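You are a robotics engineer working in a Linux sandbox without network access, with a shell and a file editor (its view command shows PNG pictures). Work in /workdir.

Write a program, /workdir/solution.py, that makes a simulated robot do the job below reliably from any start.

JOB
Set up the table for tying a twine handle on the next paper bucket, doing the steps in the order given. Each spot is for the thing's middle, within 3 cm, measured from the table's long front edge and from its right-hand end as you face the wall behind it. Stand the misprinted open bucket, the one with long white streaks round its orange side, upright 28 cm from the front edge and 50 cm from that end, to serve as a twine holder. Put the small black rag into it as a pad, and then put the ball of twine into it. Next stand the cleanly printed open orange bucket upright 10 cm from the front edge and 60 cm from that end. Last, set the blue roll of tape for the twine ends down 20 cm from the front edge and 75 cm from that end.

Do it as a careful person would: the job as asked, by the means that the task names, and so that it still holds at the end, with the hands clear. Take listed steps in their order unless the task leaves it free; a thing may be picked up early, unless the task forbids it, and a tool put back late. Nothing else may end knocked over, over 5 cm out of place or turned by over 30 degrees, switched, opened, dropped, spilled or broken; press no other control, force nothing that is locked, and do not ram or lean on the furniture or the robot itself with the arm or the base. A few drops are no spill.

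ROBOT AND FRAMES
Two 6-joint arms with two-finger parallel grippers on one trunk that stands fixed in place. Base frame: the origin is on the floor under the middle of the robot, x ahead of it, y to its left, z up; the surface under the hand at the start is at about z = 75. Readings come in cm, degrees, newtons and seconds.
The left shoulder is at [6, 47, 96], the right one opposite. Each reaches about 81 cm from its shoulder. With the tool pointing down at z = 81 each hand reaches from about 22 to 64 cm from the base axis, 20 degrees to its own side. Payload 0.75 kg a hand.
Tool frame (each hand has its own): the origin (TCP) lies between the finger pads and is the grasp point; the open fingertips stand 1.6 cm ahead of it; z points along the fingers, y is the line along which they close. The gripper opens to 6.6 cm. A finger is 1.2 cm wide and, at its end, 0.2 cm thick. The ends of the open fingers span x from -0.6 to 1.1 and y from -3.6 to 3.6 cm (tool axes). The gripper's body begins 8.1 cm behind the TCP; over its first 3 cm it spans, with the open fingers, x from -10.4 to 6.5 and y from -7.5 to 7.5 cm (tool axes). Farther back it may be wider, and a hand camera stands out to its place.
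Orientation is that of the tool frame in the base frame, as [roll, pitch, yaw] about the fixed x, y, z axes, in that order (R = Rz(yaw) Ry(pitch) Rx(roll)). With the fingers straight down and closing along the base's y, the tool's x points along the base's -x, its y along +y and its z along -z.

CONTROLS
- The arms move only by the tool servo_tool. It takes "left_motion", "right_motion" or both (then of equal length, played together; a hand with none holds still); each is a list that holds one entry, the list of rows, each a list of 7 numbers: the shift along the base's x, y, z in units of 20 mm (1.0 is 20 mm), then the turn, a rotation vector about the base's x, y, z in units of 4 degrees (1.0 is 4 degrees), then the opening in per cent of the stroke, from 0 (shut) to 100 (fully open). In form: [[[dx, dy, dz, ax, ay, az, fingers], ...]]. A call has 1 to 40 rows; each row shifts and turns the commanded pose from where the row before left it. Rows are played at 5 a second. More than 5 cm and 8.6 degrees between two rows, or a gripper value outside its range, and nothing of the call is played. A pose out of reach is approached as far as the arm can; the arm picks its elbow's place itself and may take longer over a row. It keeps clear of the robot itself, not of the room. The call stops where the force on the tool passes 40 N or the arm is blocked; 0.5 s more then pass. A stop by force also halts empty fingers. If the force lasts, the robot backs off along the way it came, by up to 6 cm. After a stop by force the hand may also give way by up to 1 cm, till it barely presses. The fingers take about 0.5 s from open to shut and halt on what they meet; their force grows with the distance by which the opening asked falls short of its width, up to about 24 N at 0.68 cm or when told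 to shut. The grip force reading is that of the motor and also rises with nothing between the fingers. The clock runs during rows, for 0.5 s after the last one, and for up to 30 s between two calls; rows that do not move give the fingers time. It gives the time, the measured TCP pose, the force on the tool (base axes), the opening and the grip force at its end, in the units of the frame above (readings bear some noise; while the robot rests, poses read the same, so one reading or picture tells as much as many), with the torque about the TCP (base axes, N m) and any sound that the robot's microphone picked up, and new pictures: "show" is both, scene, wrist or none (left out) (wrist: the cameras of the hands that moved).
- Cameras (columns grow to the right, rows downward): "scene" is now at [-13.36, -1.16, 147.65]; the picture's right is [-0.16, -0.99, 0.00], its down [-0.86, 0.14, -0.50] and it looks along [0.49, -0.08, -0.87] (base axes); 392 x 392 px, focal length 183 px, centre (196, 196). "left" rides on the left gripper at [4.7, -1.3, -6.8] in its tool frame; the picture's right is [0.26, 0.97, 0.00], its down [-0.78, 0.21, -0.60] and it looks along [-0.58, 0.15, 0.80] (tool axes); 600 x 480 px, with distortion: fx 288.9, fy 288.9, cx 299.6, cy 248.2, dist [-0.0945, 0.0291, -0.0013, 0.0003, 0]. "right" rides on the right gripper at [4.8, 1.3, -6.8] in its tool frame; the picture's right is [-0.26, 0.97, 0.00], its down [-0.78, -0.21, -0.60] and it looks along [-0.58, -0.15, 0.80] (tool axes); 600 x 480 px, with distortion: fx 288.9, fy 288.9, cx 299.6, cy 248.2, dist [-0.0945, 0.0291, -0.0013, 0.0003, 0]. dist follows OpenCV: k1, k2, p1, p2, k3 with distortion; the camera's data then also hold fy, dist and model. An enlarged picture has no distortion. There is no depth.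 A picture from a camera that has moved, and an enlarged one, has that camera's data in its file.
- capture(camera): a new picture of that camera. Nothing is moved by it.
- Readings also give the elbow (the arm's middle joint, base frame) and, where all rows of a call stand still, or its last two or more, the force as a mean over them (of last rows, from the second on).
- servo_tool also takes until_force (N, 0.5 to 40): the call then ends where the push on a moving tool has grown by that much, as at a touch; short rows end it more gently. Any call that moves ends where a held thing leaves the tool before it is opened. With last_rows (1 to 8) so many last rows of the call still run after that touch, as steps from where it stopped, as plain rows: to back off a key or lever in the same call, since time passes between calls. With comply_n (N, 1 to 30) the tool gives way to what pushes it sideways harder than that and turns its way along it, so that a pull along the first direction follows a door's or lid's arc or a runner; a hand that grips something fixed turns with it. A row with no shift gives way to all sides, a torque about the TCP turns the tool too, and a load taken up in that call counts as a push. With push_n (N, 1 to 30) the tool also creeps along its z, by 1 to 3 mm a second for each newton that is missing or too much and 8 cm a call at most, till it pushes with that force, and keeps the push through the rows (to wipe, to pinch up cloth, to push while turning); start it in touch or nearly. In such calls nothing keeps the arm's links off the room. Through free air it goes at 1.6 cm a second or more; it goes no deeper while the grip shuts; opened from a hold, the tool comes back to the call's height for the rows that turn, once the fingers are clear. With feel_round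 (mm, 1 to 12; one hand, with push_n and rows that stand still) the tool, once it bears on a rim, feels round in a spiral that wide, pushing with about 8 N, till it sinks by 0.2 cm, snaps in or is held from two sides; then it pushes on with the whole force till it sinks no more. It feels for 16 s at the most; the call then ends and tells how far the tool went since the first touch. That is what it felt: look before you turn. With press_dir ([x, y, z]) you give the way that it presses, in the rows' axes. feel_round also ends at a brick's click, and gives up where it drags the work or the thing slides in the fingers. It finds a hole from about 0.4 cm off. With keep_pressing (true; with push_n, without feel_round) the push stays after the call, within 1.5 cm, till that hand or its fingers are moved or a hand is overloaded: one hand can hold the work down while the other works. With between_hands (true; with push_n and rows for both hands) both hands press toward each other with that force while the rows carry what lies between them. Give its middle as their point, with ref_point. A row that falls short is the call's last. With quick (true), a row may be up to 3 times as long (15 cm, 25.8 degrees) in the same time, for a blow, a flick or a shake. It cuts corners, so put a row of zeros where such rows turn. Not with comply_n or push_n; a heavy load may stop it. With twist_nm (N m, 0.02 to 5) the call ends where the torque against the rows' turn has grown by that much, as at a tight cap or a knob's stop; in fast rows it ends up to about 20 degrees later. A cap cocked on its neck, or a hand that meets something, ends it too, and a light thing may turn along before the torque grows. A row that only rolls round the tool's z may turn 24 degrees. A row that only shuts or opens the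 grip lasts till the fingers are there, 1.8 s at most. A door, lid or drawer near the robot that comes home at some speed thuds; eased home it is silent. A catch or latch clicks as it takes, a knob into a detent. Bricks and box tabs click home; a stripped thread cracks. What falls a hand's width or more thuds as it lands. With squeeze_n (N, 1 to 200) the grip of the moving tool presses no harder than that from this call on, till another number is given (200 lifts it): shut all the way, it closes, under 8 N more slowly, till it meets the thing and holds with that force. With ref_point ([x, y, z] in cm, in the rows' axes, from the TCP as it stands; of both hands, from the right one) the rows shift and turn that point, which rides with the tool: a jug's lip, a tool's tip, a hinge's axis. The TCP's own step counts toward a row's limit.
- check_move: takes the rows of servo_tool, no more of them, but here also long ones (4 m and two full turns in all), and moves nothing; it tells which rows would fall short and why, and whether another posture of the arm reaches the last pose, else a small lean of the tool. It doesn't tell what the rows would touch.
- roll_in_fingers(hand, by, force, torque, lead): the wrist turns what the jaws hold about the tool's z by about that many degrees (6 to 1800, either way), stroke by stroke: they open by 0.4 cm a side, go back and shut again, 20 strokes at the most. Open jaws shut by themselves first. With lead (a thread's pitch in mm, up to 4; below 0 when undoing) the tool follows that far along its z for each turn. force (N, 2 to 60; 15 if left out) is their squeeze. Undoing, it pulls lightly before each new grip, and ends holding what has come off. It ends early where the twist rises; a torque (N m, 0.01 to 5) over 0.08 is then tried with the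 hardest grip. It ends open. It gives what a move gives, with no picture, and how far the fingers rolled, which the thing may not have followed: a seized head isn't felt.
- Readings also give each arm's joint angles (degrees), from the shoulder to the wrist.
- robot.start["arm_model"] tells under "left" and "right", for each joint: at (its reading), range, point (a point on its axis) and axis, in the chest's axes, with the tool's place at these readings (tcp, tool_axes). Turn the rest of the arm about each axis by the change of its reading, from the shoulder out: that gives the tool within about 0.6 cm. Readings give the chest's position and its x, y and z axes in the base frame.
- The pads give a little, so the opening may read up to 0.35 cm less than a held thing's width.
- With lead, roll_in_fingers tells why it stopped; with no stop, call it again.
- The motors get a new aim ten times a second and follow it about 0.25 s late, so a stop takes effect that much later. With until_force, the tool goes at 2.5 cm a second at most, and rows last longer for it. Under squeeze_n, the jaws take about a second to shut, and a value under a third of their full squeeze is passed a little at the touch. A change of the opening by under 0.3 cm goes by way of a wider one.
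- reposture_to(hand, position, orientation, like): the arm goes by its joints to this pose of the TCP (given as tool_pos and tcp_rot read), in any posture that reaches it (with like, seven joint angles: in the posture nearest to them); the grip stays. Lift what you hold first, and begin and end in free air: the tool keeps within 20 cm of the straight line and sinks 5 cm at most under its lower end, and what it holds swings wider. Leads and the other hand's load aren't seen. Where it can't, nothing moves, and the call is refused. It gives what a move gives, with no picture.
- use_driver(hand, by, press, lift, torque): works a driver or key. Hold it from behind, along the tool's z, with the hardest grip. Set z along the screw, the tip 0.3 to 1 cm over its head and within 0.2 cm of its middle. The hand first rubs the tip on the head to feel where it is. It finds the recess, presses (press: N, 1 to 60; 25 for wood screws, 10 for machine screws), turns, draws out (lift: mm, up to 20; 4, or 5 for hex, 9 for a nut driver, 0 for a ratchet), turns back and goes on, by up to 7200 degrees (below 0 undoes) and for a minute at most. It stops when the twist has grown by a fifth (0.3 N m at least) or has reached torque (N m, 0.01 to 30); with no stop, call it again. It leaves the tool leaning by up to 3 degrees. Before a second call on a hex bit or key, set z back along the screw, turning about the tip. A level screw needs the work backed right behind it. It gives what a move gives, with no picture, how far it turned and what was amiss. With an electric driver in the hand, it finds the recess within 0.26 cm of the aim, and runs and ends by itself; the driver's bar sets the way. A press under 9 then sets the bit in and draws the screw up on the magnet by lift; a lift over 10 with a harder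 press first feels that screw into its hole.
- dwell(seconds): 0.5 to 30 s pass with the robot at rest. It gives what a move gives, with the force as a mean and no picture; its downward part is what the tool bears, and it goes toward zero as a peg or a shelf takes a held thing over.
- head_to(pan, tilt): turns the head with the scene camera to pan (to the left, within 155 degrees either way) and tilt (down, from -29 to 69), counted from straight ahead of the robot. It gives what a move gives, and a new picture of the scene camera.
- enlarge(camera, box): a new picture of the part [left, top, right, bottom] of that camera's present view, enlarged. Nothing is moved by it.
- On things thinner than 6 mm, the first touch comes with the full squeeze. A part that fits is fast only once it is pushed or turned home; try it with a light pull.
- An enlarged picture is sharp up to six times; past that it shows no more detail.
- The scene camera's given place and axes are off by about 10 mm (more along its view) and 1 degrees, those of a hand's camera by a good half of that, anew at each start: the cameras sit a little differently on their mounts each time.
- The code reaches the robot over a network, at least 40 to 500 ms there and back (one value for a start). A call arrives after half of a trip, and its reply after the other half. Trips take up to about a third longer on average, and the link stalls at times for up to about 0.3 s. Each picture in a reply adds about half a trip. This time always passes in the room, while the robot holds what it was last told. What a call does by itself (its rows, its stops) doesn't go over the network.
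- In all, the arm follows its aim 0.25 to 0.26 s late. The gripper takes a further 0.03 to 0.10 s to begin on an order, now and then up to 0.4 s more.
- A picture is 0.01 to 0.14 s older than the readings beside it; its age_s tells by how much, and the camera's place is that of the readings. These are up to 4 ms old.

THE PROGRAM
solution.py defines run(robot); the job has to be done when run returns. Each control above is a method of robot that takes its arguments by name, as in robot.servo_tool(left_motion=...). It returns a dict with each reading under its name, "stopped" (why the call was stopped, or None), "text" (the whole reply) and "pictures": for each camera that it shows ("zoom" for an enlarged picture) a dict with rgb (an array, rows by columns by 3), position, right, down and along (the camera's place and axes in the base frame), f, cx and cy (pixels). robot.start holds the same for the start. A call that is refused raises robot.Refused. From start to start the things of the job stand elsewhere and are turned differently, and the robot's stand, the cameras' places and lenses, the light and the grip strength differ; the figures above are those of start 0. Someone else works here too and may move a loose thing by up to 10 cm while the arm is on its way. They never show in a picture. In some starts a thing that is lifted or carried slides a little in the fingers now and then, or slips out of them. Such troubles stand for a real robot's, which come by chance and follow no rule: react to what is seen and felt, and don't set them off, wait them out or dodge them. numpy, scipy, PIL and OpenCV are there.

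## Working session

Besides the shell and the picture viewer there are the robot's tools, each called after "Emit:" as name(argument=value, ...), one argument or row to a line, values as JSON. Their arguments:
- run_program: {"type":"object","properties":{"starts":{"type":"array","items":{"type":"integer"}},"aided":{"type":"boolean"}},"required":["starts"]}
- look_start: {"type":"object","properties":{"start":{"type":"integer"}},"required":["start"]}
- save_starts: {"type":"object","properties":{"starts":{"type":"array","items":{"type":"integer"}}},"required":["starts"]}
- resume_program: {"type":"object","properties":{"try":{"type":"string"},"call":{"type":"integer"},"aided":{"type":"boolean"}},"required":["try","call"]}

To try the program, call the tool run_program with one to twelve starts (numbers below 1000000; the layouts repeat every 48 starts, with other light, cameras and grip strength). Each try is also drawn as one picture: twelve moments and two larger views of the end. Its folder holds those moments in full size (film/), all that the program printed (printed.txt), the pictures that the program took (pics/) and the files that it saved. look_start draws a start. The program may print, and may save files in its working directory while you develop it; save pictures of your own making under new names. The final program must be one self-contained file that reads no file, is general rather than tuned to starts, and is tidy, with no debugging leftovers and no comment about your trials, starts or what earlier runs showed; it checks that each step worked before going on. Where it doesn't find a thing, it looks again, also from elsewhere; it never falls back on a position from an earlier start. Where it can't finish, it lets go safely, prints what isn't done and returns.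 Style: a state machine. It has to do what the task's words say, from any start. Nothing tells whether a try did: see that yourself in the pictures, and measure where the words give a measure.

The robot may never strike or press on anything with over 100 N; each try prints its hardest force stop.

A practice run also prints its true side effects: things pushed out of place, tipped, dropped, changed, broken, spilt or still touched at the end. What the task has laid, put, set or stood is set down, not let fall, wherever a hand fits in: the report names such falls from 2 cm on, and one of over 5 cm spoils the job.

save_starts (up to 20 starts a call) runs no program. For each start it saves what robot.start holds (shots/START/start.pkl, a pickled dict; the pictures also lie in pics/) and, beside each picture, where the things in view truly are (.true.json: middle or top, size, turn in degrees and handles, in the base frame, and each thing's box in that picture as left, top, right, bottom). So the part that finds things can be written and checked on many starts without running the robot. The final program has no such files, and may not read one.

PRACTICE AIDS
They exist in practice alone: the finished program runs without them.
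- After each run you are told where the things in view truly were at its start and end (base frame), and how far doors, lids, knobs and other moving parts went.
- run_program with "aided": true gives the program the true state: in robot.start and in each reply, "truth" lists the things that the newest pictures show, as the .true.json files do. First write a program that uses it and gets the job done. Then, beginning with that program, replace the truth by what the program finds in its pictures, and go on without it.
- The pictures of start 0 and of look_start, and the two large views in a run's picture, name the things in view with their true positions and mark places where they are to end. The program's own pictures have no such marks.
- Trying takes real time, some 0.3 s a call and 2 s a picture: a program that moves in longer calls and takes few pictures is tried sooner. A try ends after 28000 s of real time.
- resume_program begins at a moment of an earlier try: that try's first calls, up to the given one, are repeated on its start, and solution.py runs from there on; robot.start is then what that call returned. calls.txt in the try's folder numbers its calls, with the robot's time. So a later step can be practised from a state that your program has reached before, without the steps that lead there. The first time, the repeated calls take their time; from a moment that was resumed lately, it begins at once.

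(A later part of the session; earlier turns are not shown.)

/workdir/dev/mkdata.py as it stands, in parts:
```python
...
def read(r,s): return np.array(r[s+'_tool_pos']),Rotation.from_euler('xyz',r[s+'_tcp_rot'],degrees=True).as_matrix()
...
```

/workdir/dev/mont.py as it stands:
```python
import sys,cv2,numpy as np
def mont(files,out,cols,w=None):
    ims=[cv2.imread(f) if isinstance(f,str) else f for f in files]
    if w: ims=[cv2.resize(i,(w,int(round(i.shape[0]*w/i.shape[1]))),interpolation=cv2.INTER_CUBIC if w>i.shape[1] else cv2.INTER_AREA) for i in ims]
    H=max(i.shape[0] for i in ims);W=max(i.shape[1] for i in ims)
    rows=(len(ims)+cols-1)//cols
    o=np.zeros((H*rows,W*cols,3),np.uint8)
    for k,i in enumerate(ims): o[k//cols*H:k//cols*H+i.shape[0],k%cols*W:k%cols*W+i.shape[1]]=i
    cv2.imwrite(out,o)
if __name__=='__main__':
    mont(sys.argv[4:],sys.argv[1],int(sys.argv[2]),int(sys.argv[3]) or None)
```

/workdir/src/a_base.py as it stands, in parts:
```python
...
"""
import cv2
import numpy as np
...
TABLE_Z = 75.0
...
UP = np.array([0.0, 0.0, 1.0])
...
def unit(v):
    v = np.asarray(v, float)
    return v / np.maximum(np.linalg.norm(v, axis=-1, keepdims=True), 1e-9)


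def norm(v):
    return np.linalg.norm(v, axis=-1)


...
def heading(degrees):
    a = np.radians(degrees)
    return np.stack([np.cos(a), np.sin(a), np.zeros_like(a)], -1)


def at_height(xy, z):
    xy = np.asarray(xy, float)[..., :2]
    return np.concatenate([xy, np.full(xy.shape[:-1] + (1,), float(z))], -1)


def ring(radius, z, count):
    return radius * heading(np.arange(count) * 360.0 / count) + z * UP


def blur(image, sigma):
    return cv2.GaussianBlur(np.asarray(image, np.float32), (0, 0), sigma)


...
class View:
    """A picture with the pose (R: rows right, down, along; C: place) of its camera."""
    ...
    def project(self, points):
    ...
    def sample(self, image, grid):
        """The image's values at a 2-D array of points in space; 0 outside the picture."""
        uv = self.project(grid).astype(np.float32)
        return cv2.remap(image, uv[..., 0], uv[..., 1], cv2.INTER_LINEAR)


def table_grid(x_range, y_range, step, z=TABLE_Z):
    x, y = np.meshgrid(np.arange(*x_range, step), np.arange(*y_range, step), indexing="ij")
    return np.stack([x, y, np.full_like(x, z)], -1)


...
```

```bash
cd /workdir; cat > src/c_find.py <<'EOF'
# ---------------------------------------------------------------- finding things

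RIM_Z, RIM_R, FOOT_R, FLOOR_Z = TABLE_Z + 14.4, 8.7, 6.5, TABLE_Z + 0.6
BALL_R = 3.7
TAPE_R, CORE_R, TAPE_Z = 5.6, 3.8, TABLE_Z + 2.5
RAG_Z = TABLE_Z + 1.3
CELL = 0.2                                   # grid step of the searches


def ramp(value, zero, one):
    return np.clip((value - zero) / (one - zero), 0, 1).astype(np.float32)


def wall_radius(z):
    return FOOT_R + (RIM_R - 0.3 - FOOT_R) * (z - TABLE_Z) / (RIM_Z - TABLE_Z)


class Colours:
    """What each pixel of a view looks like, judged against the colour of the cloth."""

    def __init__(self, view, cloth):
        self.view = view
        red, green, blue = np.moveaxis(np.log((view.smooth + 4) / (cloth + 4)).astype(np.float32), -1, 0)
        self.light, self.warm, self.lilac = (red + green + blue) / 3, red - blue, (red + blue) / 2 - green
        self.twine = ramp(self.warm, 0.27, 0.42) * ramp(self.warm, 1.3, 1.0) * ramp(self.lilac, -0.03, -0.08)
        self.white = ramp(abs(self.warm - 0.12), 0.35, 0.25) * ramp(self.lilac, -0.025, -0.055) * ramp(self.light, -1.1, -0.8)
        self.blue = ramp(self.warm, -0.25, -0.5)
        self.orange = ramp(red - green, 0.35, 0.6)
        self.clear = np.ones_like(red)

    def hide(self, *bodies):
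        """Marks as unseen what lies behind the convex hull of each set of points."""
        for points in bodies:
            ahead = (points - self.view.C) @ self.view.R[2] > 0.3
            if ahead.sum() > 2:
                hull = cv2.convexHull(self.view.project(points[ahead]).round().astype(np.int32))
                cv2.fillConvexPoly(self.clear, hull, 0)
        return self

    def behind(self, bodies):
        other = copy.copy(self)
        other.clear = self.clear.copy()
        return other.hide(*bodies)

    def flat(self, image, grid):
        """The image on a grid of points, zero where it is unseen, and where it is seen."""
        seen = (self.view.sample(self.clear, grid) > 0.99).astype(np.float32)
        return self.view.sample(image, grid) * (seen if image.ndim == 2 else seen[..., None]), seen


def grid_round(area, margin, z, step=CELL):
    """Grid over an area ((x0, y0), (x1, y1)) and a margin round it, and which points lie in the area."""
    low, high = np.array(area, float)
    grid = table_grid(*zip(low - margin, high + margin), step, z)
    return grid, np.all((grid[..., :2] >= low) & (grid[..., :2] <= high), -1)


def ring_mean(values, seen, inner, outer, least, harmonic=0):
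    """Mean of the seen values in a ring round each cell; fades where under `least` of it is seen."""
    axis = np.arange(-int(outer / CELL) - 1, int(outer / CELL) + 2) * CELL
    offset = axis[:, None] + 1j * axis
    kernel = ramp(abs(offset), inner - CELL / 2, inner + CELL / 2) * ramp(abs(offset), outer + CELL / 2, outer - CELL / 2)
    kernel /= kernel.sum()

    def total(image, weights):
        return cv2.filter2D(image.astype(np.float32), -1, weights.astype(np.float32), borderType=cv2.BORDER_CONSTANT)

    turned = kernel * np.exp(1j * harmonic * np.angle(offset))
    result = total(values.real, turned.real) + (total(values.imag, turned.imag) if harmonic else 0)
    return result / np.maximum(total(seen, kernel), least)


def peaks(score, grid, least, apart):
    """Places of the best scores, best first."""
    found, score = [], score.copy()
    while score.max() > least and len(found) < 4:
        found.append(grid.reshape(-1, 3)[score.argmax(), :2])
        LOG.append(float(score.max()))
        score[norm(grid[..., :2] - found[-1]) < apart] = 0
    LOG.append(-float(score.max()))
    return found


def find_buckets(colours, area):
    """Upright open buckets: an edge all along a rim's circle, white inside it."""
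    grid, allowed = grid_round(area, RIM_R + 1, RIM_Z - 0.15)
    image, seen = colours.flat(np.dstack([colours.light, 1.5 * colours.warm, 3 * colours.lilac]), grid)
    slopes = np.gradient(blur(image, 0.7), axis=(0, 1))
    edge = ((slopes[0] + 1j * slopes[1]) ** 2).sum(-1)
    sure = cv2.erode(seen, np.ones((5, 5), np.uint8))
    rim = ring_mean(edge / (abs(edge) + 0.05 ** 2) * sure, sure, RIM_R - 0.15, RIM_R + 0.15, 0.35, harmonic=2)
    white = ring_mean(*colours.flat(colours.white, grid), RIM_R - 2, RIM_R - 0.2, 0.3)
    beyond = ring_mean(*colours.flat(colours.white, grid), RIM_R + 0.4, RIM_R + 1, 0.3)
    return peaks(rim * np.clip(white - 0.5 * beyond, 0, 1) * allowed, grid, 0.3, 2 * RIM_R - 3)


def find_tapes(colours, area):
    """Rolls of tape lying flat: a blue ring round a hole."""
    grid, allowed = grid_round(area, TAPE_R + 1, TAPE_Z)
    blue, seen = colours.flat(colours.blue, grid)
    score = ring_mean(blue, seen, CORE_R + 0.35, TAPE_R - 0.1, 0.45) - ring_mean(blue, seen, CORE_R - 0.8, CORE_R + 0.25, 0.2)
    return peaks(score * allowed, grid, 0.55, 2 * TAPE_R)


def ball_score(colours, grid):
    """How well a disc of twine with none round it fits a ball at each point of the grid."""
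    ray = grid - colours.view.C
    across = unit(np.cross(ray, colours.view.R[0]))
    upward = np.cross(unit(ray), across)
    outline = BALL_R / np.sqrt(1 - np.minimum((BALL_R / norm(ray)[..., None]) ** 2, 0.5))

    def share(sizes, least):
        samples = [colours.flat(colours.twine, grid + outline * (x * across + y * upward))
                   for size in sizes for x, y, _ in ring(size, 0, 20)]
        twine, seen = np.mean(samples, 0)
        return twine / np.maximum(seen, least)

    return share((0.5, 0.8, 0.93), 0.45) - share((1.08, 1.25), 0.3)


def find_balls(colours, area, z=TABLE_Z + BALL_R - 0.1):
    grid, allowed = grid_round(area, 1, z, step=1.0)
    found = []
    for rough in peaks(ball_score(colours, grid) * allowed, grid, 0.45, 2 * BALL_R):
        fine, _ = grid_round((rough, rough), 1.5, z, step=0.1)
        found += peaks(blur(ball_score(colours, fine), 1), fine, 0.7, 2 * BALL_R)
    return found


def find_rags(colours, area):
    """Black patches of a rag's size, as (middle, long axis, (length, width), seen whole)."""
    grid, allowed = grid_round(area, 8, RAG_Z)
    light, seen = colours.flat(colours.light, grid)
    seen *= colours.table(grid)
    if not seen.any():
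        return []
    lit = np.exp(light) * seen
    around = np.log((blur(lit, 20) + 1e-4) / (blur(seen, 20) + 1e-4))
    black = (light < np.minimum(around - 0.4, np.median(light[seen > 0]) - 0.6)) * seen
    black = cv2.morphologyEx(black, cv2.MORPH_OPEN, cv2.getStructuringElement(cv2.MORPH_ELLIPSE, (11, 11)))
    count, labels = cv2.connectedComponents(black.astype(np.uint8))
    found = []
    for patch in (labels == i for i in range(1, count)):
        points = grid[patch][:, :2]
        border = (cv2.dilate(patch.astype(np.uint8), np.ones((9, 9), np.uint8)) > 0) & ~patch
        depth = np.median(around[patch] - light[patch])
        if 18 < len(points) * CELL ** 2 < 220 and allowed[patch].any() and depth > 0.55 and seen[border].mean() > 0.5:
            spread, axes = np.linalg.eigh(np.cov(points.T))
            found.append((depth, points.mean(0), at_height(axes[:, 1], 0), np.sqrt(12 * spread[::-1]), seen[border].mean() > 0.93))
            LOG.append(float(depth))
    return [patch[1:] for patch in sorted(found, key=lambda patch: -patch[0])]
EOF
sed -i 's/^import cv2$/import copy\n\nimport cv2/' src/a_base.py
cat > dev/dlib.py <<'EOF'
import sys,pickle,time
sys.path.insert(0,'/workdir/dev')
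LOG=[]
for f in('a_base','b_arm','c_find'): exec(open(f'/workdir/src/{f}.py').read())
from mont import mont
def finger_points(w):
    out=[]
    for s in(-1,1):
        P=[]
        for z,x0,x1,y0,y1 in((1.9,-.5,1.1,-.2,.5),(-4.4,-2.7,2.5,.3,3.1),(-5.3,-3.,3.3,.3,3.4),(-8.1,-3.2,3.,.3,3.4)):
            P+=[[x,s*(w/2+y),z] for x in(x0,x1) for y in(y0,y1)]
        out.append(np.array(P))
    return out
def bucket_body(xy): return at_height(xy,0)+np.r_[ring(RIM_R+.2,RIM_Z,24),ring(FOOT_R+.2,75,24)]
def colours_of(d):
    v=View(d['pic']); v.R=d['R']; v.C=d['C']+(np.r_[d['shift'],0] if 'shift' in d else 0)
    c=Colours(v,d['cloth'])
    if 'pose' in d:
        p,R=d['pose']; c.hide(*[P@R.T+p for P in finger_points(d['opening'])])
    k=d['corner']; c.table=lambda g:(g[...,0]>k[0]+1)&(g[...,0]<k[0]+70)&(g[...,1]>k[1]+1)
    return c
EOF
cat > dev/t12.py <<'EOF'
exec(open('/workdir/dev/dlib.py').read())
D=pickle.load(open('/workdir/dev/data.pkl','rb'))
kind=sys.argv[1]
names={'bucket':['misprinted bucket','blank bucket'],'tape':['masking tape'],'ball':['ball of twine'],'rag':['rag']}[kind]
f={'bucket':find_buckets,'tape':find_tapes,'ball':find_balls,'rag':find_rags}[kind]
E=[];tt=0
for d in D:
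    if d['cloth'] is None or (d['cam']=='zoom' and not d['fitted']): continue
    c=colours_of(d); T=d['truth']; k=d['corner']
    if kind!='bucket': c=c.behind([bucket_body(T[n]['centre']) for n in('misprinted bucket','blank bucket') if n in T])
    LOG.clear(); t=time.time(); r=f(c,((k[0]+3,k[1]+3),(k[0]+60,k[1]+100))); tt+=time.time()-t
    s=''
    for q in r:
        xy=q[0] if kind=='rag' else q
        e=min([xy-T[n]['centre'][:2] for n in names if n in T] or [np.array([99,99.])],key=norm); s+=f' {e.round(1)}'+('!!' if norm(e)>.6 else ''); E.append(norm(e))
        if kind=='rag': s+=f' {q[1][:2].round(2)} {q[2].round(1)} {q[3]}'
    vis=[n[:4] for n in names if n in T and c.flat(c.clear,(np.array(T[n]['centre'])+(ring(8.5,7,24) if kind=='bucket' else ring(3,0,24)))[None])[1].mean()>.45]
    if len(sys.argv)>2 or '!!' in s or len(vis)>len(r): print(d['tag'],s,np.round(LOG,2),vis)
print(len(E),np.percentile(E,[50,90,97]).round(2),tt/len(D))
EOF
python3 dev/t12.py bucket all | cut -c1-130
```

```text
s0_0_right  [0.  0.1] [-0.3  0. ] [ 0.93  0.5  -0.08] ['misp']
s0_0_left  [0.1 0. ] [0.  0.1] [ 0.93  0.57 -0.19] ['blan']
s1_0_right  [0.  0.1] [ 0.93 -0.17] ['misp']
s1_0_left  [ 0.1 -0.1] [ 0.  -0.1] [ 0.91  0.91 -0.11] ['blan']
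s2_0_right  [-0.1  0.1] [ 0.88 -0.27] ['misp']
s2_0_left  [ 0.  -0.1] [ 0.92 -0.11] ['blan']
s3_0_right  [0.  0.1] [ 0.85 -0.27] ['misp']
s3_0_left  [0.1 0. ] [0.  0.1] [ 0.91  0.32 -0.09] ['blan']
s4_0_right  [0.  0.1] [ 0.92 -0.19] ['misp']
s4_0_left  [0. 0.] [0.  0.1] [ 0.9   0.84 -0.08] ['blan']
s5_0_right  [0.  0.1] [-0.2  0. ] [ 0.92  0.68 -0.06] ['misp']
s5_0_left  [0. 0.] [0.  0.1] [ 0.93  0.53 -0.08] ['blan']
s6_0_right  [0.  0.1] [ 0.87 -0.25] ['misp']
s6_0_left  [ 0.  -0.1] [ 0.  -0.1] [ 0.91  0.75 -0.18] ['blan']
s7_0_right  [0.  0.1] [-0.2  0.1] [ 0.92  0.38 -0.09] ['misp']
s7_0_left  [0.  0.1] [0.  0.1] [ 0.94  0.89 -0.09] ['misp', 'blan']
s8_0_right  [0.  0.1] [ 0.87 -0.18] ['misp']
s8_0_left  [-0.1  0. ] [0.  0.1] [ 0.89  0.82 -0.16] ['blan']
s9_0_right  [0.  0.1] [0.  0.1] [ 0.91  0.48 -0.06] ['misp']
s9_0_left  [0.  0.1] [ 0.92 -0.25] ['blan']
s10_0_right  [0.  0.1] [ 0.93 -0.29] ['misp']
s10_0_left  [ 0.  -0.1] [ 0.9  -0.08] ['blan']
s11_0_right  [0.  0.1] [-0.2 -0.1] [ 0.91  0.62 -0.07] ['misp']
s11_0_left  [0.  0.1] [ 0.  -0.1] [ 0.91  0.89 -0.07] ['misp', 'blan']
s12_0_right  [-0.1  0.1] [ 0.88 -0.18] ['misp']
s12_0_left  [-0.1 -0.1] [0.1 0.1] [ 0.92  0.9  -0.07] ['misp', 'blan']
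s13_0_right  [0.  0.1] [0. 0.] [ 0.91  0.6  -0.07] ['misp']
s13_0_left  [0. 0.] [-0.2  0.3] [ 0.94  0.34 -0.08] ['blan']
s14_0_right  [0.  0.1] [ 0.93 -0.14] ['misp']
s14_0_left  [0.  0.1] [-0.1  0.1] [ 0.91  0.9  -0.09] ['blan']
s15_0_right  [0.  0.1] [ 0.93 -0.26] ['misp']
s15_0_left  [0. 0.] [ 0.92 -0.07] ['blan']
s16_0_right  [0.1 0.2] [ 0.89 -0.17] ['misp']
s16_0_left  [ 0.  -0.1] [-0.1  0.2] [ 0.9   0.68 -0.16] ['blan']
s17_0_right  [0.  0.1] [-0.2  0.1] [ 0.93  0.41 -0.06] ['misp']
s17_0_left  [0.  0.1] [-0.2  0.1] [ 0.9   0.51 -0.1 ] ['blan']
s18_0_right  [0.  0.1] [-0.4 -0.1] [ 0.94  0.41 -0.06] ['misp']
s18_0_left  [0.  0.1] [0.  0.1] [ 0.91  0.43 -0.07] ['blan']
s19_0_right  [0.  0.1] [ 0.88 -0.12] ['misp']
s19_0_left  [ 0.1 -0.1] [0.4 0.1] [ 0.91  0.33 -0.09] ['blan']
s20_0_right  [0.1 0.1] [ 0.89 -0.25] ['misp']
s20_0_left  [0.  0.1] [0.1 0.1] [ 0.92  0.68 -0.09] ['blan']
s21_0_right  [0.  0.1] [ 0.91 -0.06] ['misp']
s21_0_left  [0.  0.1] [0. 0.] [ 0.95  0.94 -0.07] ['misp', 'blan']
s22_0_right  [0.  0.1] [-0.7 -0.2]!! [ 0.91  0.31 -0.19] ['misp']
s22_0_left  [0.1 0. ] [0.  0.1] [ 0.91  0.87 -0.11] ['blan']
s23_0_right  [0.  0.1] [-0.1 -0.1] [ 0.92  0.52 -0.08] ['misp']
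s23_0_left  [ 0.1 -0.1] [-0.2  0.1] [ 0.91  0.55 -0.22] ['blan']
s24_0_right  [0.1 0.1] [-0.2  0. ] [ 0.92  0.41 -0.07] ['misp']
s24_0_left  [0. 0.] [0.1 0.1] [ 0.93  0.83 -0.07] ['blan']
s25_0_right  [0.  0.1] [ 0.9  -0.16] ['misp']
s25_0_left  [ 0.  -0.1] [0.2 0.1] [ 0.89  0.75 -0.16] ['blan']
s26_0_right  [0.  0.1] [-0.2  0.1] [ 0.93  0.42 -0.07] ['misp']
s26_0_left  [0.  0.1] [0.  0.1] [ 0.93  0.9  -0.08] ['blan']
s27_0_right  [0.1 0.2] [-0.2  0.2] [ 0.89  0.39 -0.18] ['misp']
s27_0_left  [0. 0.] [-0.3  0. ] [ 0.91  0.73 -0.07] ['blan']
s28_0_right  [0.  0.1] [-0.6  0.2] [ 0.91  0.61 -0.07] ['misp']
s28_0_left  [0.  0.1] [0. 0.] [ 0.88  0.86 -0.14] ['misp', 'blan']
s29_0_right  [-0.1  0.1] [0.1 0. ] [ 0.89  0.42 -0.07] ['misp']
s29_0_left  [0.1 0.1] [-0.1  0. ] [ 0.94  0.91 -0.14] ['misp', 'blan']
s30_0_right  [0.  0.1] [-0.1  0. ] [ 0.94  0.61 -0.08] ['misp']
s30_0_left  [-0.1  0. ] [0.  0.1] [ 0.91  0.56 -0.16] ['blan']
s31_0_right  [0.  0.1] [ 0.6 -0.1]!! [ 0.91  0.38 -0.07] ['misp']
s31_0_left  [ 0.  -0.1] [0.2 0.1] [ 0.9   0.41 -0.09] ['blan']
010_start12_0_right  [-0.1  0.1] [ 0.88 -0.18] ['misp']
010_start12_0_left  [-0.1 -0.1] [0.1 0.1] [ 0.92  0.9  -0.07] ['misp', 'blan']
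010_start12_2_left  [-0.1 -0.1] [-0.7 -0.1]!! [ 0.91  0.31 -0.08] ['blan']
010_start12_4_right  [-0.08] []
010_start12_6_zoom  [-0.1 -0.1] [-0.1  0.1] [ 0.85  0.85 -0.25] ['misp', 'blan']
010_start12_7_zoom  [-0.11] []
010_start16_0_right  [0.1 0.2] [ 0.89 -0.17] ['misp']
010_start16_0_left  [ 0.  -0.1] [-0.1  0.2] [ 0.9   0.68 -0.16] ['blan']
010_start16_2_left  [0.  0.1] [ 0.92 -0.11] []
010_start16_4_right  [-0.06] []
010_start16_6_zoom  [ 0.  -0.1] [0.1 0. ] [ 0.86  0.85 -0.1 ] ['misp', 'blan']
010_start2_0_right  [-0.1  0.1] [ 0.88 -0.27] ['misp']
010_start2_0_left  [ 0.  -0.1] [ 0.92 -0.11] ['blan']
010_start2_2_left  [ 0.  -0.1] [0.1 0.1] [ 0.9   0.48 -0.08] ['blan']
010_start2_4_right  [-0.1] []
010_start2_6_zoom  [-0.1  0.1] [0.  0.1] [ 0.88  0.84 -0.25] ['misp', 'blan']
010_start2_7_zoom  [-0.12] []
010_start23_0_right  [0.  0.1] [-0.1 -0.1] [ 0.92  0.52 -0.08] ['misp']
010_start23_0_left  [ 0.1 -0.1] [-0.2  0.1] [ 0.91  0.55 -0.22] ['blan']
010_start23_2_left  [-0.1  0.1] [-0.4  0.1] [ 0.9   0.43 -0.08] ['blan']
010_start23_4_right  [-0.12] []
010_start23_6_zoom  [0.  0.1] [0.1 0.1] [ 0.88  0.84 -0.2 ] ['misp', 'blan']
010_start23_7_zoom  [-0.09] []
010_start3_0_right  [0.  0.1] [ 0.85 -0.27] ['misp']
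010_start3_0_left  [0.1 0. ] [0.  0.1] [ 0.91  0.32 -0.09] ['blan']
010_start3_2_left  [0.1 0.2] [ 0.74 -0.11] []
010_start3_4_right  [-0.06] []
010_start3_6_zoom  [-0.1  0. ] [0.  0.1] [ 0.91  0.86 -0.07] ['misp', 'blan']
010_start4_0_right  [0.  0.1] [ 0.92 -0.19] ['misp']
010_start4_0_left  [0. 0.] [0.  0.1] [ 0.9   0.84 -0.08] ['blan']
010_start4_2_left  [0. 0.] [ 0.91 -0.1 ] []
010_start4_4_right  [-0.04] []
010_start4_6_zoom  [0. 0.] [0.  0.1] [ 0.89  0.87 -0.16] ['misp', 'blan']
008_start0_0_right  [0.  0.1] [-0.3  0. ] [ 0.93  0.5  -0.08] ['misp']
008_start0_0_left  [0.1 0. ] [0.  0.1] [ 0.93  0.57 -0.19] ['blan']
008_start0_3_right  [0.  0.1] [ 0.78 -0.14] []
008_start0_5_right  [0.  0.1] [ 0.55 -0.21] []
008_start0_7_right  [-0.2 -0.1] [ 0.33 -0.1 ] []
008_start0_11_right  [-0.08] []
008_start0_12_right  [-0.16] []
008_start0_13_right  [-0.07] []
008_start0_14_right  [-0.07] []
008_start0_15_right  [-0.04] []
008_start0_16_right  [-0.2] []
008_start0_17_right  [ 0.1 -0.1] [ 0.42 -0.1 ] []
008_start0_19_right  [-0.1 -0.1] [0.1 0.6]!! [ 0.64  0.57 -0.15] ['misp', 'blan']
008_start0_21_right  [-0.03] []
008_start0_23_right  [-0.] []
008_start0_26_right  [-0.] []
008_start0_27_right  [-0.] []
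008_start0_28_right  [-0.04] []
008_start0_29_zoom  [0.1 0.1] [ 0.92 -0.09] ['misp']
008_start0_30_right  [-0.1  0.1] [ 0.8  -0.06] ['misp']
008_start0_31_zoom  [0.1 0.1] [-0.1  0. ] [ 0.9   0.69 -0.12] ['misp']
008_start0_32_right  [-0.13] []
008_start0_33_right  [-0.02] []
008_start0_34_right  [-0.16] []
008_start0_35_right  [0. 0.] [ 0.92 -0.04] ['misp']
009_start0_0_right  [0.  0.1] [-0.3  0. ] [ 0.93  0.5  -0.08] ['misp']
009_start0_0_left  [0.1 0. ] [0.  0.1] [ 0.93  0.57 -0.19] ['blan']
009_start0_3_right  [0.  0.1] [ 0.65 -0.1 ] []
009_start0_5_right  [0.  0.1] [ 0.5  -0.19] []
009_start0_8_right  [-0.08] []
009_start0_10_right  [-0.07] []
009_start0_11_right  [-0.04] []
009_start0_13_right  [ 0.  -0.1] [ 0.45 -0.09] []
009_start0_15_right  [0.3 0.4] [-0.2 -0.3] [ 0.42  0.41 -0.17] ['misp']
009_start0_17_right  [-0.18] ['misp']
009_start0_19_right  [-0.15] ['misp']
009_start0_22_right  [-0.14] []
009_start0_23_right  [-0.09] []
009_start0_24_zoom  [0.  0.1] [ 0.92 -0.15] ['misp']
009_start0_25_right  [-0.2  0.1] [ 0.82 -0.06] ['misp']
009_start0_26_zoom  [0.  0.1] [-0.1  0. ] [ 0.74  0.69 -0.15] ['misp']
009_start0_27_right  [-0.2  0.3] [ 0.59 -0.04] []
009_start0_28_right  [-0.03] []
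009_start0_29_right  [-0.09] []
009_start0_30_right  [-0.2  0.1] [-0.3  0.4] [ 0.8   0.66 -0.2 ] ['misp', 'blan']
009_start0_31_zoom  [0.  0.1] [-0.1  0. ] [ 0.74  0.7  -0.17] ['misp']
009_start0_34_left  [0.  0.1] [ 0.82 -0.26] []
009_start0_36_left  [ 0.2 -0.5] [ 0.69 -0.15] []
009_start0_40_left  [-0.] []
009_start0_41_left  [ 0.  -0.1] [ 0.45 -0.15] []
009_start0_42_left  [ 0.2 -0.3] [ 0.37 -0.13] ['misp']
009_start0_43_left  [ 0.4 -0.5]!! [ 0.31 -0.05] []
009_start0_44_left  [-0.27] []
009_start0_45_left  [ 0.1 -0.2] [ 0.74 -0.1 ] ['misp']
009_start0_48_left  [0.3 0.4] [ 0.88 -0.23] []
009_start0_50_left  [-0.21] []
009_start0_53_left  [-0.01] []
009_start0_55_left  [-0.03] []
009_start0_56_left  [-0.04] []
009_start0_58_left  [ 0.2 -0.2] [ 0.85 -0.15] []
009_start0_60_left  [-0.11] []
009_start0_62_left  [-0.03] []
009_start0_65_left  [-0.] []
009_start0_66_left  [-0.] []
009_start0_67_left  [-0.] []
009_start0_68_left  [-0.] []
009_start0_70_left  [-0.14] []
189 [0.11 0.27 0.57] 0.2533940296599319
```

```bash
cd /workdir; python3 dev/t12.py tape | cut -c1-130;  python3 dev/t12.py ball | cut -c1-130; python3 dev/t12.py rag all | grep -v '\[\] \[\]' | cut -c1-150 | awk 'NR%3==0 || /!!/ || !/^s/'
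```

```text
008_start0_21_right  [-0.41] ['mask']
009_start0_15_right  [-0.32] ['mask']
009_start0_17_right  [-0.34] ['mask']
009_start0_19_right  [-0.36] ['mask']
009_start0_65_left  [-0.45] ['mask']
009_start0_68_left  [-0.51] ['mask']
57 [0.11 0.18 0.29] 0.0838559086762327
s1_0_left  [ 0.3 -0.2] [-13. -28.]!! [ 0.75  0.63 -0.31  0.87 -0.    0.72 -0.  ] ['ball']
s7_0_left  [ 0.2 -0.4] [ -6.1 -31.2]!! [ 0.84  0.74 -0.26  0.86 -0.    0.76 -0.  ] ['ball']
s11_0_left  [0.2 0. ] [-10.4 -32.1]!! [ 0.84  0.77 -0.29  0.83 -0.    0.82 -0.  ] ['ball']
s12_0_left  [ 0.2 -0.6]!! [ 0.83 -0.42  0.84 -0.  ] ['ball']
s22_0_left  [ 0.2 -0.1] [ -8.6 -31.3]!! [ 0.83  0.75 -0.28  0.84 -0.    0.73 -0.  ] ['ball']
s29_0_left  [-12.  -34.5]!! [0.1 0. ] [ 0.81  0.78 -0.31  0.82 -0.    0.92 -0.  ] ['ball']
010_start12_0_left  [ 0.2 -0.6]!! [ 0.83 -0.42  0.84 -0.  ] ['ball']
008_start0_16_right  [ -7.1 -34.1]!! [ 0.56  0.48 -0.42  0.76 -0.   -0.49] []
008_start0_31_zoom  [0.7 0.8]!! [ 0.76 -0.33  0.74 -0.  ] ['ball']
009_start0_17_right  [ -3.  -43.4]!! [ 0.8  -0.02  0.81 -0.  ] ['ball']
009_start0_19_right  [-0.07] ['ball']
009_start0_26_zoom  [0.8 0.8]!! [ 0.73 -0.32  0.74 -0.  ] ['ball']
009_start0_31_zoom  [0.7 0.7]!! [ 0.74 -0.33  0.76 -0.  ] ['ball']
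009_start0_41_left  [-0.33] ['ball']
56 [ 0.32 31.35 35.44] 0.07607070560561878
s2_0_right  [-0.3  0.5] [-0.45  0.9 ] [10.9  6. ] False [0.66] ['rag']
s5_0_right  [-0.2  0.3] [-0.4   0.92] [11.4  5.7] False [0.66] ['rag']
s8_0_right  [-0.4 -0.1] [-0.33  0.94] [11.7  6.5] True [0.66] ['rag']
s9_0_right  [-0.4  0.7]!! [-0.44  0.9 ] [10.6  5.6] False [0.64] ['rag']
s11_0_right  [-0.4  1.1]!! [-0.52  0.85] [9.9 5.7] False [0.67] ['rag']
s14_0_right  [-0.3 -0.1] [-0.33  0.94] [11.5  6.3] False [0.66] ['rag']
s17_0_right  [-0.7  2.5]!! [-0.85  0.53] [7.7 5.1] False [0.76] ['rag']
s20_0_right  [-0.5  1.4]!! [-0.55  0.83] [9.3 5.8] False [0.67] ['rag']
s23_0_right  [-0.4 -0.1] [-0.31  0.95] [11.3  6.2] True [0.7] ['rag']
s25_0_left  [-8.8 39.9]!! [-0.97  0.23] [5.9 3.6] True [0.81] []
s26_0_right  [-0.7  2.3]!! [-0.74  0.67] [8.  5.3] False [0.79] ['rag']
s28_0_right  [-0.3  0.4] [-0.42  0.91] [10.9  5.9] False [0.64] ['rag']
s29_0_right  [-0.5  1.1]!! [-0.52  0.85] [9.7 5.8] False [0.68] ['rag']
s31_0_right  [-0.6  2.1]!! [-0.7   0.72] [8.3 5.4] False [0.74] ['rag']
010_start12_0_right  [-0.4 -0.1] [-0.31  0.95] [11.3  6.5] True [0.67] ['rag']
010_start12_6_zoom  [-9.2 42. ]!! [-0.79 -0.61] [6.1 4.4] True [-0.5 -0.1] [-0.32  0.95] [11.1  6.7] True [0.73 0.69] ['rag']
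010_start16_0_right  [-0.4 -0.2] [-0.32  0.95] [11.5  6.5] True [0.7] ['rag']
010_start16_6_zoom  [-0.4 -0.1] [-0.3   0.95] [11.4  6.3] True [0.74] ['rag']
010_start2_0_right  [-0.3  0.5] [-0.45  0.9 ] [10.9  6. ] False [0.66] ['rag']
010_start2_6_zoom  [-0.5 -0.2] [-0.3   0.95] [11.1  6.7] True [-10.3  38.7]!! [-0.98  0.18] [5.6 3.7] True [0.62 0.71] ['rag']
010_start23_0_right  [-0.4 -0.1] [-0.31  0.95] [11.3  6.2] True [0.7] ['rag']
010_start23_6_zoom  [-0.4 -0.2] [-0.28  0.96] [11.1  6.3] True [0.71] ['rag']
010_start3_0_right  [-0.3 -0. ] [-0.32  0.95] [11.7  6.3] True [0.65] ['rag']
010_start3_6_zoom  [-9.  58.6]!! [-0.86  0.51] [5.9 3.1] True [-0.4 -0.1] [-0.29  0.96] [11.4  6.4] True [0.94 0.66] ['rag']
010_start4_0_right  [-0.4 -0.1] [-0.32  0.95] [11.6  6.4] True [0.69] ['rag']
010_start4_6_zoom  [-0.4 -0.1] [-0.31  0.95] [11.4  6.4] True [0.68] ['rag']
008_start0_0_right  [-0.4 -0.1] [-0.32  0.95] [11.6  6.3] True [0.68] ['rag']
008_start0_3_right  [-0.4 -0.2] [-0.37  0.93] [11.9  7. ] True [0.71] ['rag']
008_start0_5_right  [-0.3 -0.2] [-0.42  0.91] [12.1  7.4] True [0.69] ['rag']
008_start0_7_right  [-0.3 -0.3] [-0.5   0.86] [12.6  8.1] True [0.67] ['rag']
008_start0_16_right  [-0.1 -0.9]!! [-0.41  0.91] [12.2  5.9] False [0.7] ['rag']
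008_start0_17_right  [-0.3 -0.3] [-0.33  0.94] [12.4  6. ] True [0.74] ['rag']
008_start0_19_right  [-0.3 -0.1] [-0.27  0.96] [10.9  5.8] True [0.64] ['rag']
008_start0_21_right  [-4.2 54.3]!! [-0.04  1.  ] [23.5  5.8] False [-0.3  0.3] [-0.25  0.97] [11.5  5.8] True [0.78 0.62] ['rag']
008_start0_23_right  [-5.8 13.3]!! [-0.34  0.94] [5.6 3.6] False [-1.3  1.8]!! [-0.22  0.98] [8.6 5.5] False [0.68 0.57] ['rag']
008_start0_27_right  [-2.7 51.4]!! [0.43 0.9 ] [8.1 3.4] False [0.67] []
008_start0_29_zoom  [] ['rag']
008_start0_30_right  [11.8  3.3]!! [-0.9   0.43] [6.8 3. ] False [1.41] []
008_start0_31_zoom  [ 15.4 -38.6]!! [-0.99  0.13] [13.8  3.4] False [ 30.1 -39.7]!! [-0.95 -0.3 ] [10.2  3.7] False [0.66 0.56] ['rag']
008_start0_34_right  [0.8 0.6]!! [-0.15  0.99] [11.9  7.4] True [0.73] ['rag']
008_start0_35_right  [1.3 1.5]!! [-0.33  0.94] [11.   6.1] False [0.79] ['rag']
009_start0_0_right  [-0.4 -0.1] [-0.32  0.95] [11.6  6.3] True [0.68] ['rag']
009_start0_3_right  [-0.4 -0.2] [-0.38  0.93] [11.9  7.1] True [0.7] ['rag']
009_start0_5_right  [-0.4 -0.2] [-0.42  0.91] [12.1  7.4] True [0.68] ['rag']
009_start0_13_right  [-0.3 -0.5] [-0.37  0.93] [12.1  5.9] True [0.68] ['rag']
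009_start0_15_right  [-3.3 53. ]!! [0.26 0.97] [10.6  3.6] False [-0.9  3. ]!! [-0.94  0.35] [6.  5.2] False [0.89 0.64] ['rag']
009_start0_17_right  [-5.6 42.8]!! [-0.04  1.  ] [17.1  3.3] False [-2.2 55.6]!! [0.04 1.  ] [10.7  3.4] True [-7.8 74.8]!! [-0.22  0.97] [17.2  4. ] 
009_start0_19_right  [-3.5 49.5]!! [0.11 0.99] [39.9  4.7] False [0.7] ['rag']
009_start0_24_zoom  [22.5 -5.7]!! [-0.19  0.98] [8.7 5.5] True [0.71] ['rag']
009_start0_26_zoom  [ 34.  -13.8]!! [-1.    0.02] [11.4  6.1] True [ 21.4 -44.6]!! [-0.99  0.13] [7.2 3.1] False [ 33.7 -39.4]!! [-0.8 -0.6] [18.9  3.
009_start0_31_zoom  [29.9  0.9]!! [-0.8  0.6] [8.1 3.7] True [ 32.2 -10.5]!! [-0.91 -0.42] [14.  10.1] True [ 16.4 -42.4]!! [-1. -0.] [9.9 3.2] False 
009_start0_41_left  [15.2  5.5]!! [-1.    0.04] [6.2 4.7] True [1.12] []
009_start0_42_left  [ 26.7 -18.2]!! [-0.89  0.46] [12.4  6.4] True [0.91] []
86 [ 0.53 49.55 54.94] 0.05988303109920225
```

```bash
cd /workdir; python3 - <<'EOF'
s=open('src/c_find.py').read()
a=s.index('def ball_score'); 
s=s[:a]+'''def ball_score(colours, grid):
    """How well a disc of twine with none round it fits a ball at each point of the grid."""
    ray = grid - colours.view.C
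    across = unit(np.cross(ray, colours.view.R[0]))
    upward = np.cross(unit(ray), across)
    outline = BALL_R / np.sqrt(1 - np.minimum((BALL_R / norm(ray)[..., None]) ** 2, 0.5))

    def share(image, sizes):
        samples = [colours.flat(image, grid + outline * (x * across + y * upward))
                   for size in sizes for x, y, _ in ring(size, 0, 20)]
        found, seen = np.mean(samples, 0)
        return found / np.maximum(seen, 0.5)

    return share(colours.twine, (0.5, 0.78, 0.9)) + share(1 - colours.twine, (1.03, 1.2)) - 1


def find_balls(colours, area, z=TABLE_Z + BALL_R - 0.1):
    grid, allowed = grid_round(area, 1, z, step=1.0)
    found = []
    for rough in peaks(ball_score(colours, grid) * allowed, grid, 0.45, 2 * BALL_R):
        fine, _ = grid_round((rough, rough), 1.5, z, step=0.1)
        found += peaks(blur(ball_score(colours, fine), 1), fine, 0.7, 2 * BALL_R)
    return found


def find_rags(colours, area):
    """Black patches with a sharp outline, as (middle, long axis, (length, width), seen whole)."""
    grid, allowed = grid_round(area, 9, RAG_Z)
    light, seen = colours.flat(colours.light, grid)
    seen = (seen > 0) & colours.table(grid)
    if not seen.any():
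        return []
    black = (seen & (light < np.percentile(light[seen], 60) - 0.7)).astype(np.uint8)
    black = cv2.morphologyEx(black, cv2.MORPH_OPEN, cv2.getStructuringElement(cv2.MORPH_ELLIPSE, (11, 11)))
    count, labels = cv2.connectedComponents(black)
    found = []
    for patch in (labels == i for i in range(1, count)):
        away = cv2.distanceTransform((~patch).astype(np.uint8), cv2.DIST_L2, 3) * CELL
        border = (away > 0.3) & (away < 0.8)
        points = grid[patch][:, :2]
        if not 30 < len(points) * CELL ** 2 < 220 or not allowed[patch].any() or seen[border].mean() < 0.5:
            continue
        depth = np.median(light[border & seen]) - np.median(light[patch])
        LOG.append(float(depth))
        if depth > 0.6:
            spread, axes = np.linalg.eigh(np.cov(points.T))
            found.append((depth, points.mean(0), at_height(axes[:, 1], 0), np.sqrt(12 * spread[::-1]), seen[border].mean() > 0.9))
    return [patch[1:] for patch in sorted(found, key=lambda patch: -patch[0])]
'''
open('src/c_find.py','w').write(s)
EOF
python3 dev/t12.py ball all | grep -v '\[\]$' | cut -c1-130 | awk 'NR%3==0 || /!!/ || !/^s/'; python3 dev/t12.py rag all | grep -v '\[\] \[\]' | cut -c1-150 | awk 'NR%4==0  || !/^s/'
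```

```text
s2_0_left  [ 0.1 -0.2] [ 0.82 -0.17  0.9  -0.  ] ['ball']
s7_0_left  [ 0.2 -0.2] [ 0.82 -0.24  0.9  -0.  ] ['ball']
s11_0_left  [ 0.2 -0.1] [ 0.88 -0.29  0.89 -0.  ] ['ball']
s14_0_left  [ 0.2 -0.2] [ 0.78 -0.26  0.93 -0.  ] ['ball']
s18_0_left  [ 0.1 -0.2] [ 0.89 -0.23  0.94 -0.  ] ['ball']
s21_0_left  [ 0.2 -0.1] [ 0.67 -0.24  0.94 -0.  ] ['ball']
s25_0_left  [0.3 0. ] [ 0.85 -0.3   0.9  -0.  ] ['ball']
s28_0_left  [ 0.2 -0.1] [ 0.79 -0.36  0.88 -0.  ] ['ball']
s31_0_left  [ 0.4 -0.1] [ 0.69 -0.29  0.92 -0.  ] ['ball']
010_start12_0_left  [ 0.2 -0.4] [ 0.81 -0.23  0.86 -0.  ] ['ball']
010_start12_6_zoom  [0.3 0. ] [ 0.73 -0.34  0.82 -0.  ] ['ball']
010_start16_0_left  [ 0.4 -0.1] [ 0.71 -0.23  0.93 -0.  ] ['ball']
010_start16_6_zoom  [0.1 0. ] [ 0.78 -0.32  0.85 -0.  ] ['ball']
010_start2_0_left  [ 0.1 -0.2] [ 0.82 -0.17  0.9  -0.  ] ['ball']
010_start2_6_zoom  [0.3 0. ] [ 0.9  -0.33  0.89 -0.  ] ['ball']
010_start23_0_left  [ 0.1 -0.2] [ 0.72 -0.18  0.94 -0.  ] ['ball']
010_start23_6_zoom  [ 0.1 -0.1] [ 0.71 -0.32  0.88 -0.  ] ['ball']
010_start3_0_left  [ 0.2 -0.2] [ 0.89 -0.18  0.88 -0.  ] ['ball']
010_start3_6_zoom  [ 0.1 -0.2] [ 0.88 -0.34  0.88 -0.  ] ['ball']
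010_start4_6_zoom  [ 0.1 -0. ] [ 0.82 -0.3   0.89 -0.  ] ['ball']
008_start0_0_left  [ 0.1 -0.3] [ 0.74 -0.18  0.89 -0.  ] ['ball']
008_start0_31_zoom  [0.4 0.1] [ 0.75 -0.31  0.75 -0.  ] ['ball']
009_start0_0_left  [ 0.1 -0.3] [ 0.74 -0.18  0.89 -0.  ] ['ball']
009_start0_17_right  [-0.36] ['ball']
009_start0_19_right  [-0.03] ['ball']
009_start0_26_zoom  [0.4 0.1] [ 0.75 -0.32  0.75 -0.  ] ['ball']
009_start0_31_zoom  [0.5 0.3] [ 0.76 -0.32  0.76 -0.  ] ['ball']
009_start0_34_left  [-0.  -0.2] [ 0.66 -0.23  0.87 -0.  ] ['ball']
009_start0_36_left  [ 0.1 -0.3] [ 0.7  -0.31  0.82 -0.  ] ['ball']
009_start0_40_left  [ 0.4 -0.6]!! [ 0.72 -0.25  0.78 -0.  ] ['ball']
009_start0_41_left  [-0.33] ['ball']
46 [0.25 0.36 0.5 ] 0.07669297276928438
s3_0_right  [-0.5  0. ] [-0.33  0.94] [11.7  6.6] True [0.74] ['rag']
s7_0_right  [-0.6 -0.2] [-0.31  0.95] [11.3  6.6] True [0.74] ['rag']
s11_0_right  [-0.6  1.1]!! [-0.57  0.82] [9.9 6. ] False [0.79] ['rag']
s15_0_right  [-0.6 -0.1] [-0.33  0.94] [11.6  6.7] False [0.79] ['rag']
s19_0_right  [-0.6 -0.2]!! [-0.33  0.95] [11.3  6.9] True [0.82] ['rag']
s22_0_left  [0.34] []
s26_0_right  [-0.7  2.4]!! [-0.76  0.65] [8.2 5.3] False [0.84] ['rag']
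s30_0_right  [-0.6 -0.2]!! [-0.32  0.95] [11.4  6.7] True [0.81] ['rag']
010_start12_0_right  [-0.5 -0.1] [-0.31  0.95] [11.2  6.6] True [0.72] ['rag']
010_start12_6_zoom  [-0.5 -0.1] [-0.32  0.95] [10.9  6.8] True [0.77] ['rag']
010_start16_0_right  [-0.5 -0.2] [-0.33  0.94] [11.4  6.9] True [0.81] ['rag']
010_start16_6_zoom  [-0.5 -0.1] [-0.31  0.95] [11.2  6.4] True [0.82] ['rag']
010_start2_0_right  [-0.5  0.4]!! [-0.47  0.88] [10.7  6.4] False [0.86] ['rag']
010_start2_6_zoom  [-0.6 -0.2] [-0.31  0.95] [11.   6.8] True [0.81] ['rag']
010_start23_0_right  [-0.5 -0.2] [-0.31  0.95] [11.3  6.4] True [0.74] ['rag']
010_start23_6_zoom  [-0.5 -0.2] [-0.28  0.96] [11.   6.4] True [0.75] ['rag']
010_start3_0_right  [-0.5  0. ] [-0.33  0.94] [11.7  6.6] True [0.74] ['rag']
010_start3_6_zoom  [-0.4 -0.1] [-0.29  0.96] [11.3  6.5] True [0.74] ['rag']
010_start4_0_right  [-0.5 -0.1] [-0.32  0.95] [11.6  6.7] True [0.79] ['rag']
010_start4_6_zoom  [-0.5 -0.1] [-0.31  0.95] [11.2  6.6] True [0.78] ['rag']
008_start0_0_right  [-0.5 -0.2] [-0.32  0.95] [11.5  6.7] True [0.81] ['rag']
008_start0_3_right  [-0.5 -0.2] [-0.38  0.93] [11.8  7.2] True [0.84] ['rag']
008_start0_5_right  [-0.4 -0.1] [-0.42  0.91] [12.1  7.5] True [0.83] ['rag']
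008_start0_7_right  [-0.4 -0.2] [-0.51  0.86] [12.6  8.1] True [0.86] ['rag']
008_start0_16_right  [-0.7 -0.4]!! [-0.49  0.87] [12.9  6.6] False [1.06] ['rag']
008_start0_17_right  [-0.7  0.1]!! [-0.38  0.93] [12.8  6.6] True [0.93] ['rag']
008_start0_19_right  [-0.4 -0.2] [-0.26  0.96] [11.1  6. ] True [0.17 0.77] ['rag']
008_start0_21_right  [-4.3 54.3]!! [-0.04  1.  ] [22.9  5.8] False [-0.3  0.1] [-0.25  0.97] [11.8  5.9] True [0.85 0.76] ['rag']
008_start0_23_right  [-0.3 -0.2] [-0.28  0.96] [12.6  5.9] False [0.67] ['rag']
008_start0_27_right  [-3.  51.8]!! [0.41 0.91] [7.3 4.3] False [0.64] []
008_start0_29_zoom  [] ['rag']
008_start0_31_zoom  [ 23.8 -39.7]!! [-1.    0.07] [27.8  5.2] False [1.04] ['rag']
008_start0_34_right  [0.  0.7]!! [-0.11  0.99] [12.6  8.3] False [1.01] ['rag']
008_start0_35_right  [0.6 2.6]!! [-0.29  0.96] [13.2  6.7] False [0.96] ['rag']
009_start0_0_right  [-0.5 -0.2] [-0.32  0.95] [11.5  6.7] True [0.81] ['rag']
009_start0_3_right  [-0.5 -0.2] [-0.38  0.93] [11.8  7.3] True [0.83] ['rag']
009_start0_5_right  [-0.4 -0.2] [-0.43  0.9 ] [12.1  7.5] True [0.83] ['rag']
009_start0_13_right  [-0.6 -0. ]!! [-0.38  0.93] [12.6  6.6] True [0.9] ['rag']
009_start0_15_right  [-0.9  3. ]!! [-0.95  0.32] [6.1 5.2] False [-3.2 53.1]!! [0.28 0.96] [10.3  3.5] False [0.77 0.79] ['rag']
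009_start0_17_right  [-0.3 -0.3] [-0.43  0.9 ] [10.5  5.7] False [0.6] ['rag']
009_start0_19_right  [] ['rag']
009_start0_24_zoom  [26.6 -9.8]!! [-0.44  0.9 ] [19.7  8.1] True [1.02] ['rag']
009_start0_26_zoom  [ 33.6 -42.5]!! [-0.94 -0.35] [22.6 11. ] False [1.14] []
009_start0_41_left  [15.2  5.4]!! [-1.    0.09] [6.4 5. ] True [1.27] []
009_start0_42_left  [0.52] []
68 [ 0.56  7.02 53.15] 0.05152560212758666
```

```bash
cd /workdir; cat > dev/t13.py <<'EOF'
exec(open('/workdir/dev/dlib.py').read())
D=pickle.load(open('/workdir/dev/data.pkl','rb'))
ims=[]
for d in D:
    if not d['tag'].startswith('010') or d['cam']!='zoom': continue
    n=int(d['tag'].split('_')[2])
    if n==6: v0=View(d['pic']); corr=(v0.R.T@d['R'],d['C']+np.r_[d['shift'],0]-v0.C)
    if n<8: continue
    v=View(d['pic']); v.R=v.R@corr[0]; v.C=v.C+corr[1]; c=Colours(v,d['cloth'])
    name=['misprinted bucket','blank bucket'][n-8]; t=np.array(d['truth'][name]['centre'][:2])
    xy=find_buckets(c,(t-2,t+2))[0]
    a=np.degrees(np.arctan2(*(v.C[:2]-xy)[::-1]))+np.arange(-80,80.1,.5); z=np.arange(89,75,-.07)
    G=at_height(xy,0)+heading(a)*wall_radius(z)[:,None,None]+z[:,None,None]*UP
    ims.append(np.vstack([v.sample(v.rgb,G)[:,:,::-1],cv2.cvtColor((v.sample(ramp(c.warm,1.3,.5)*ramp(c.light,-1.,-.6),G)*255).astype(np.uint8),8)]))
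    print(d['tag'],(xy-t).round(1),d['truth'][name]['yaw'])
mont(ims,'/workdir/dev/m1.png',6)
EOF
python3 dev/t13.py
```

```text
010_start12_8_zoom [0.1 0.1] -179.0
010_start12_9_zoom [-0.1 -0.1] 109.0
010_start16_8_zoom [-0.1  0.1] -96.0
010_start16_9_zoom [-0.1 -0.1] -83.0
010_start2_8_zoom [0.1 0.1] 1.0
010_start2_9_zoom [-0.1 -0.1] -5.0
010_start23_8_zoom [0.1 0.1] 7.0
010_start23_9_zoom [ 0.1 -0.1] 89.0
010_start3_8_zoom [-0.1  0.1] -90.0
010_start3_9_zoom [-0.1 -0.1] 176.0
010_start4_8_zoom [0.1 0.1] -90.0
010_start4_9_zoom [-0.1 -0.1] 13.0
```

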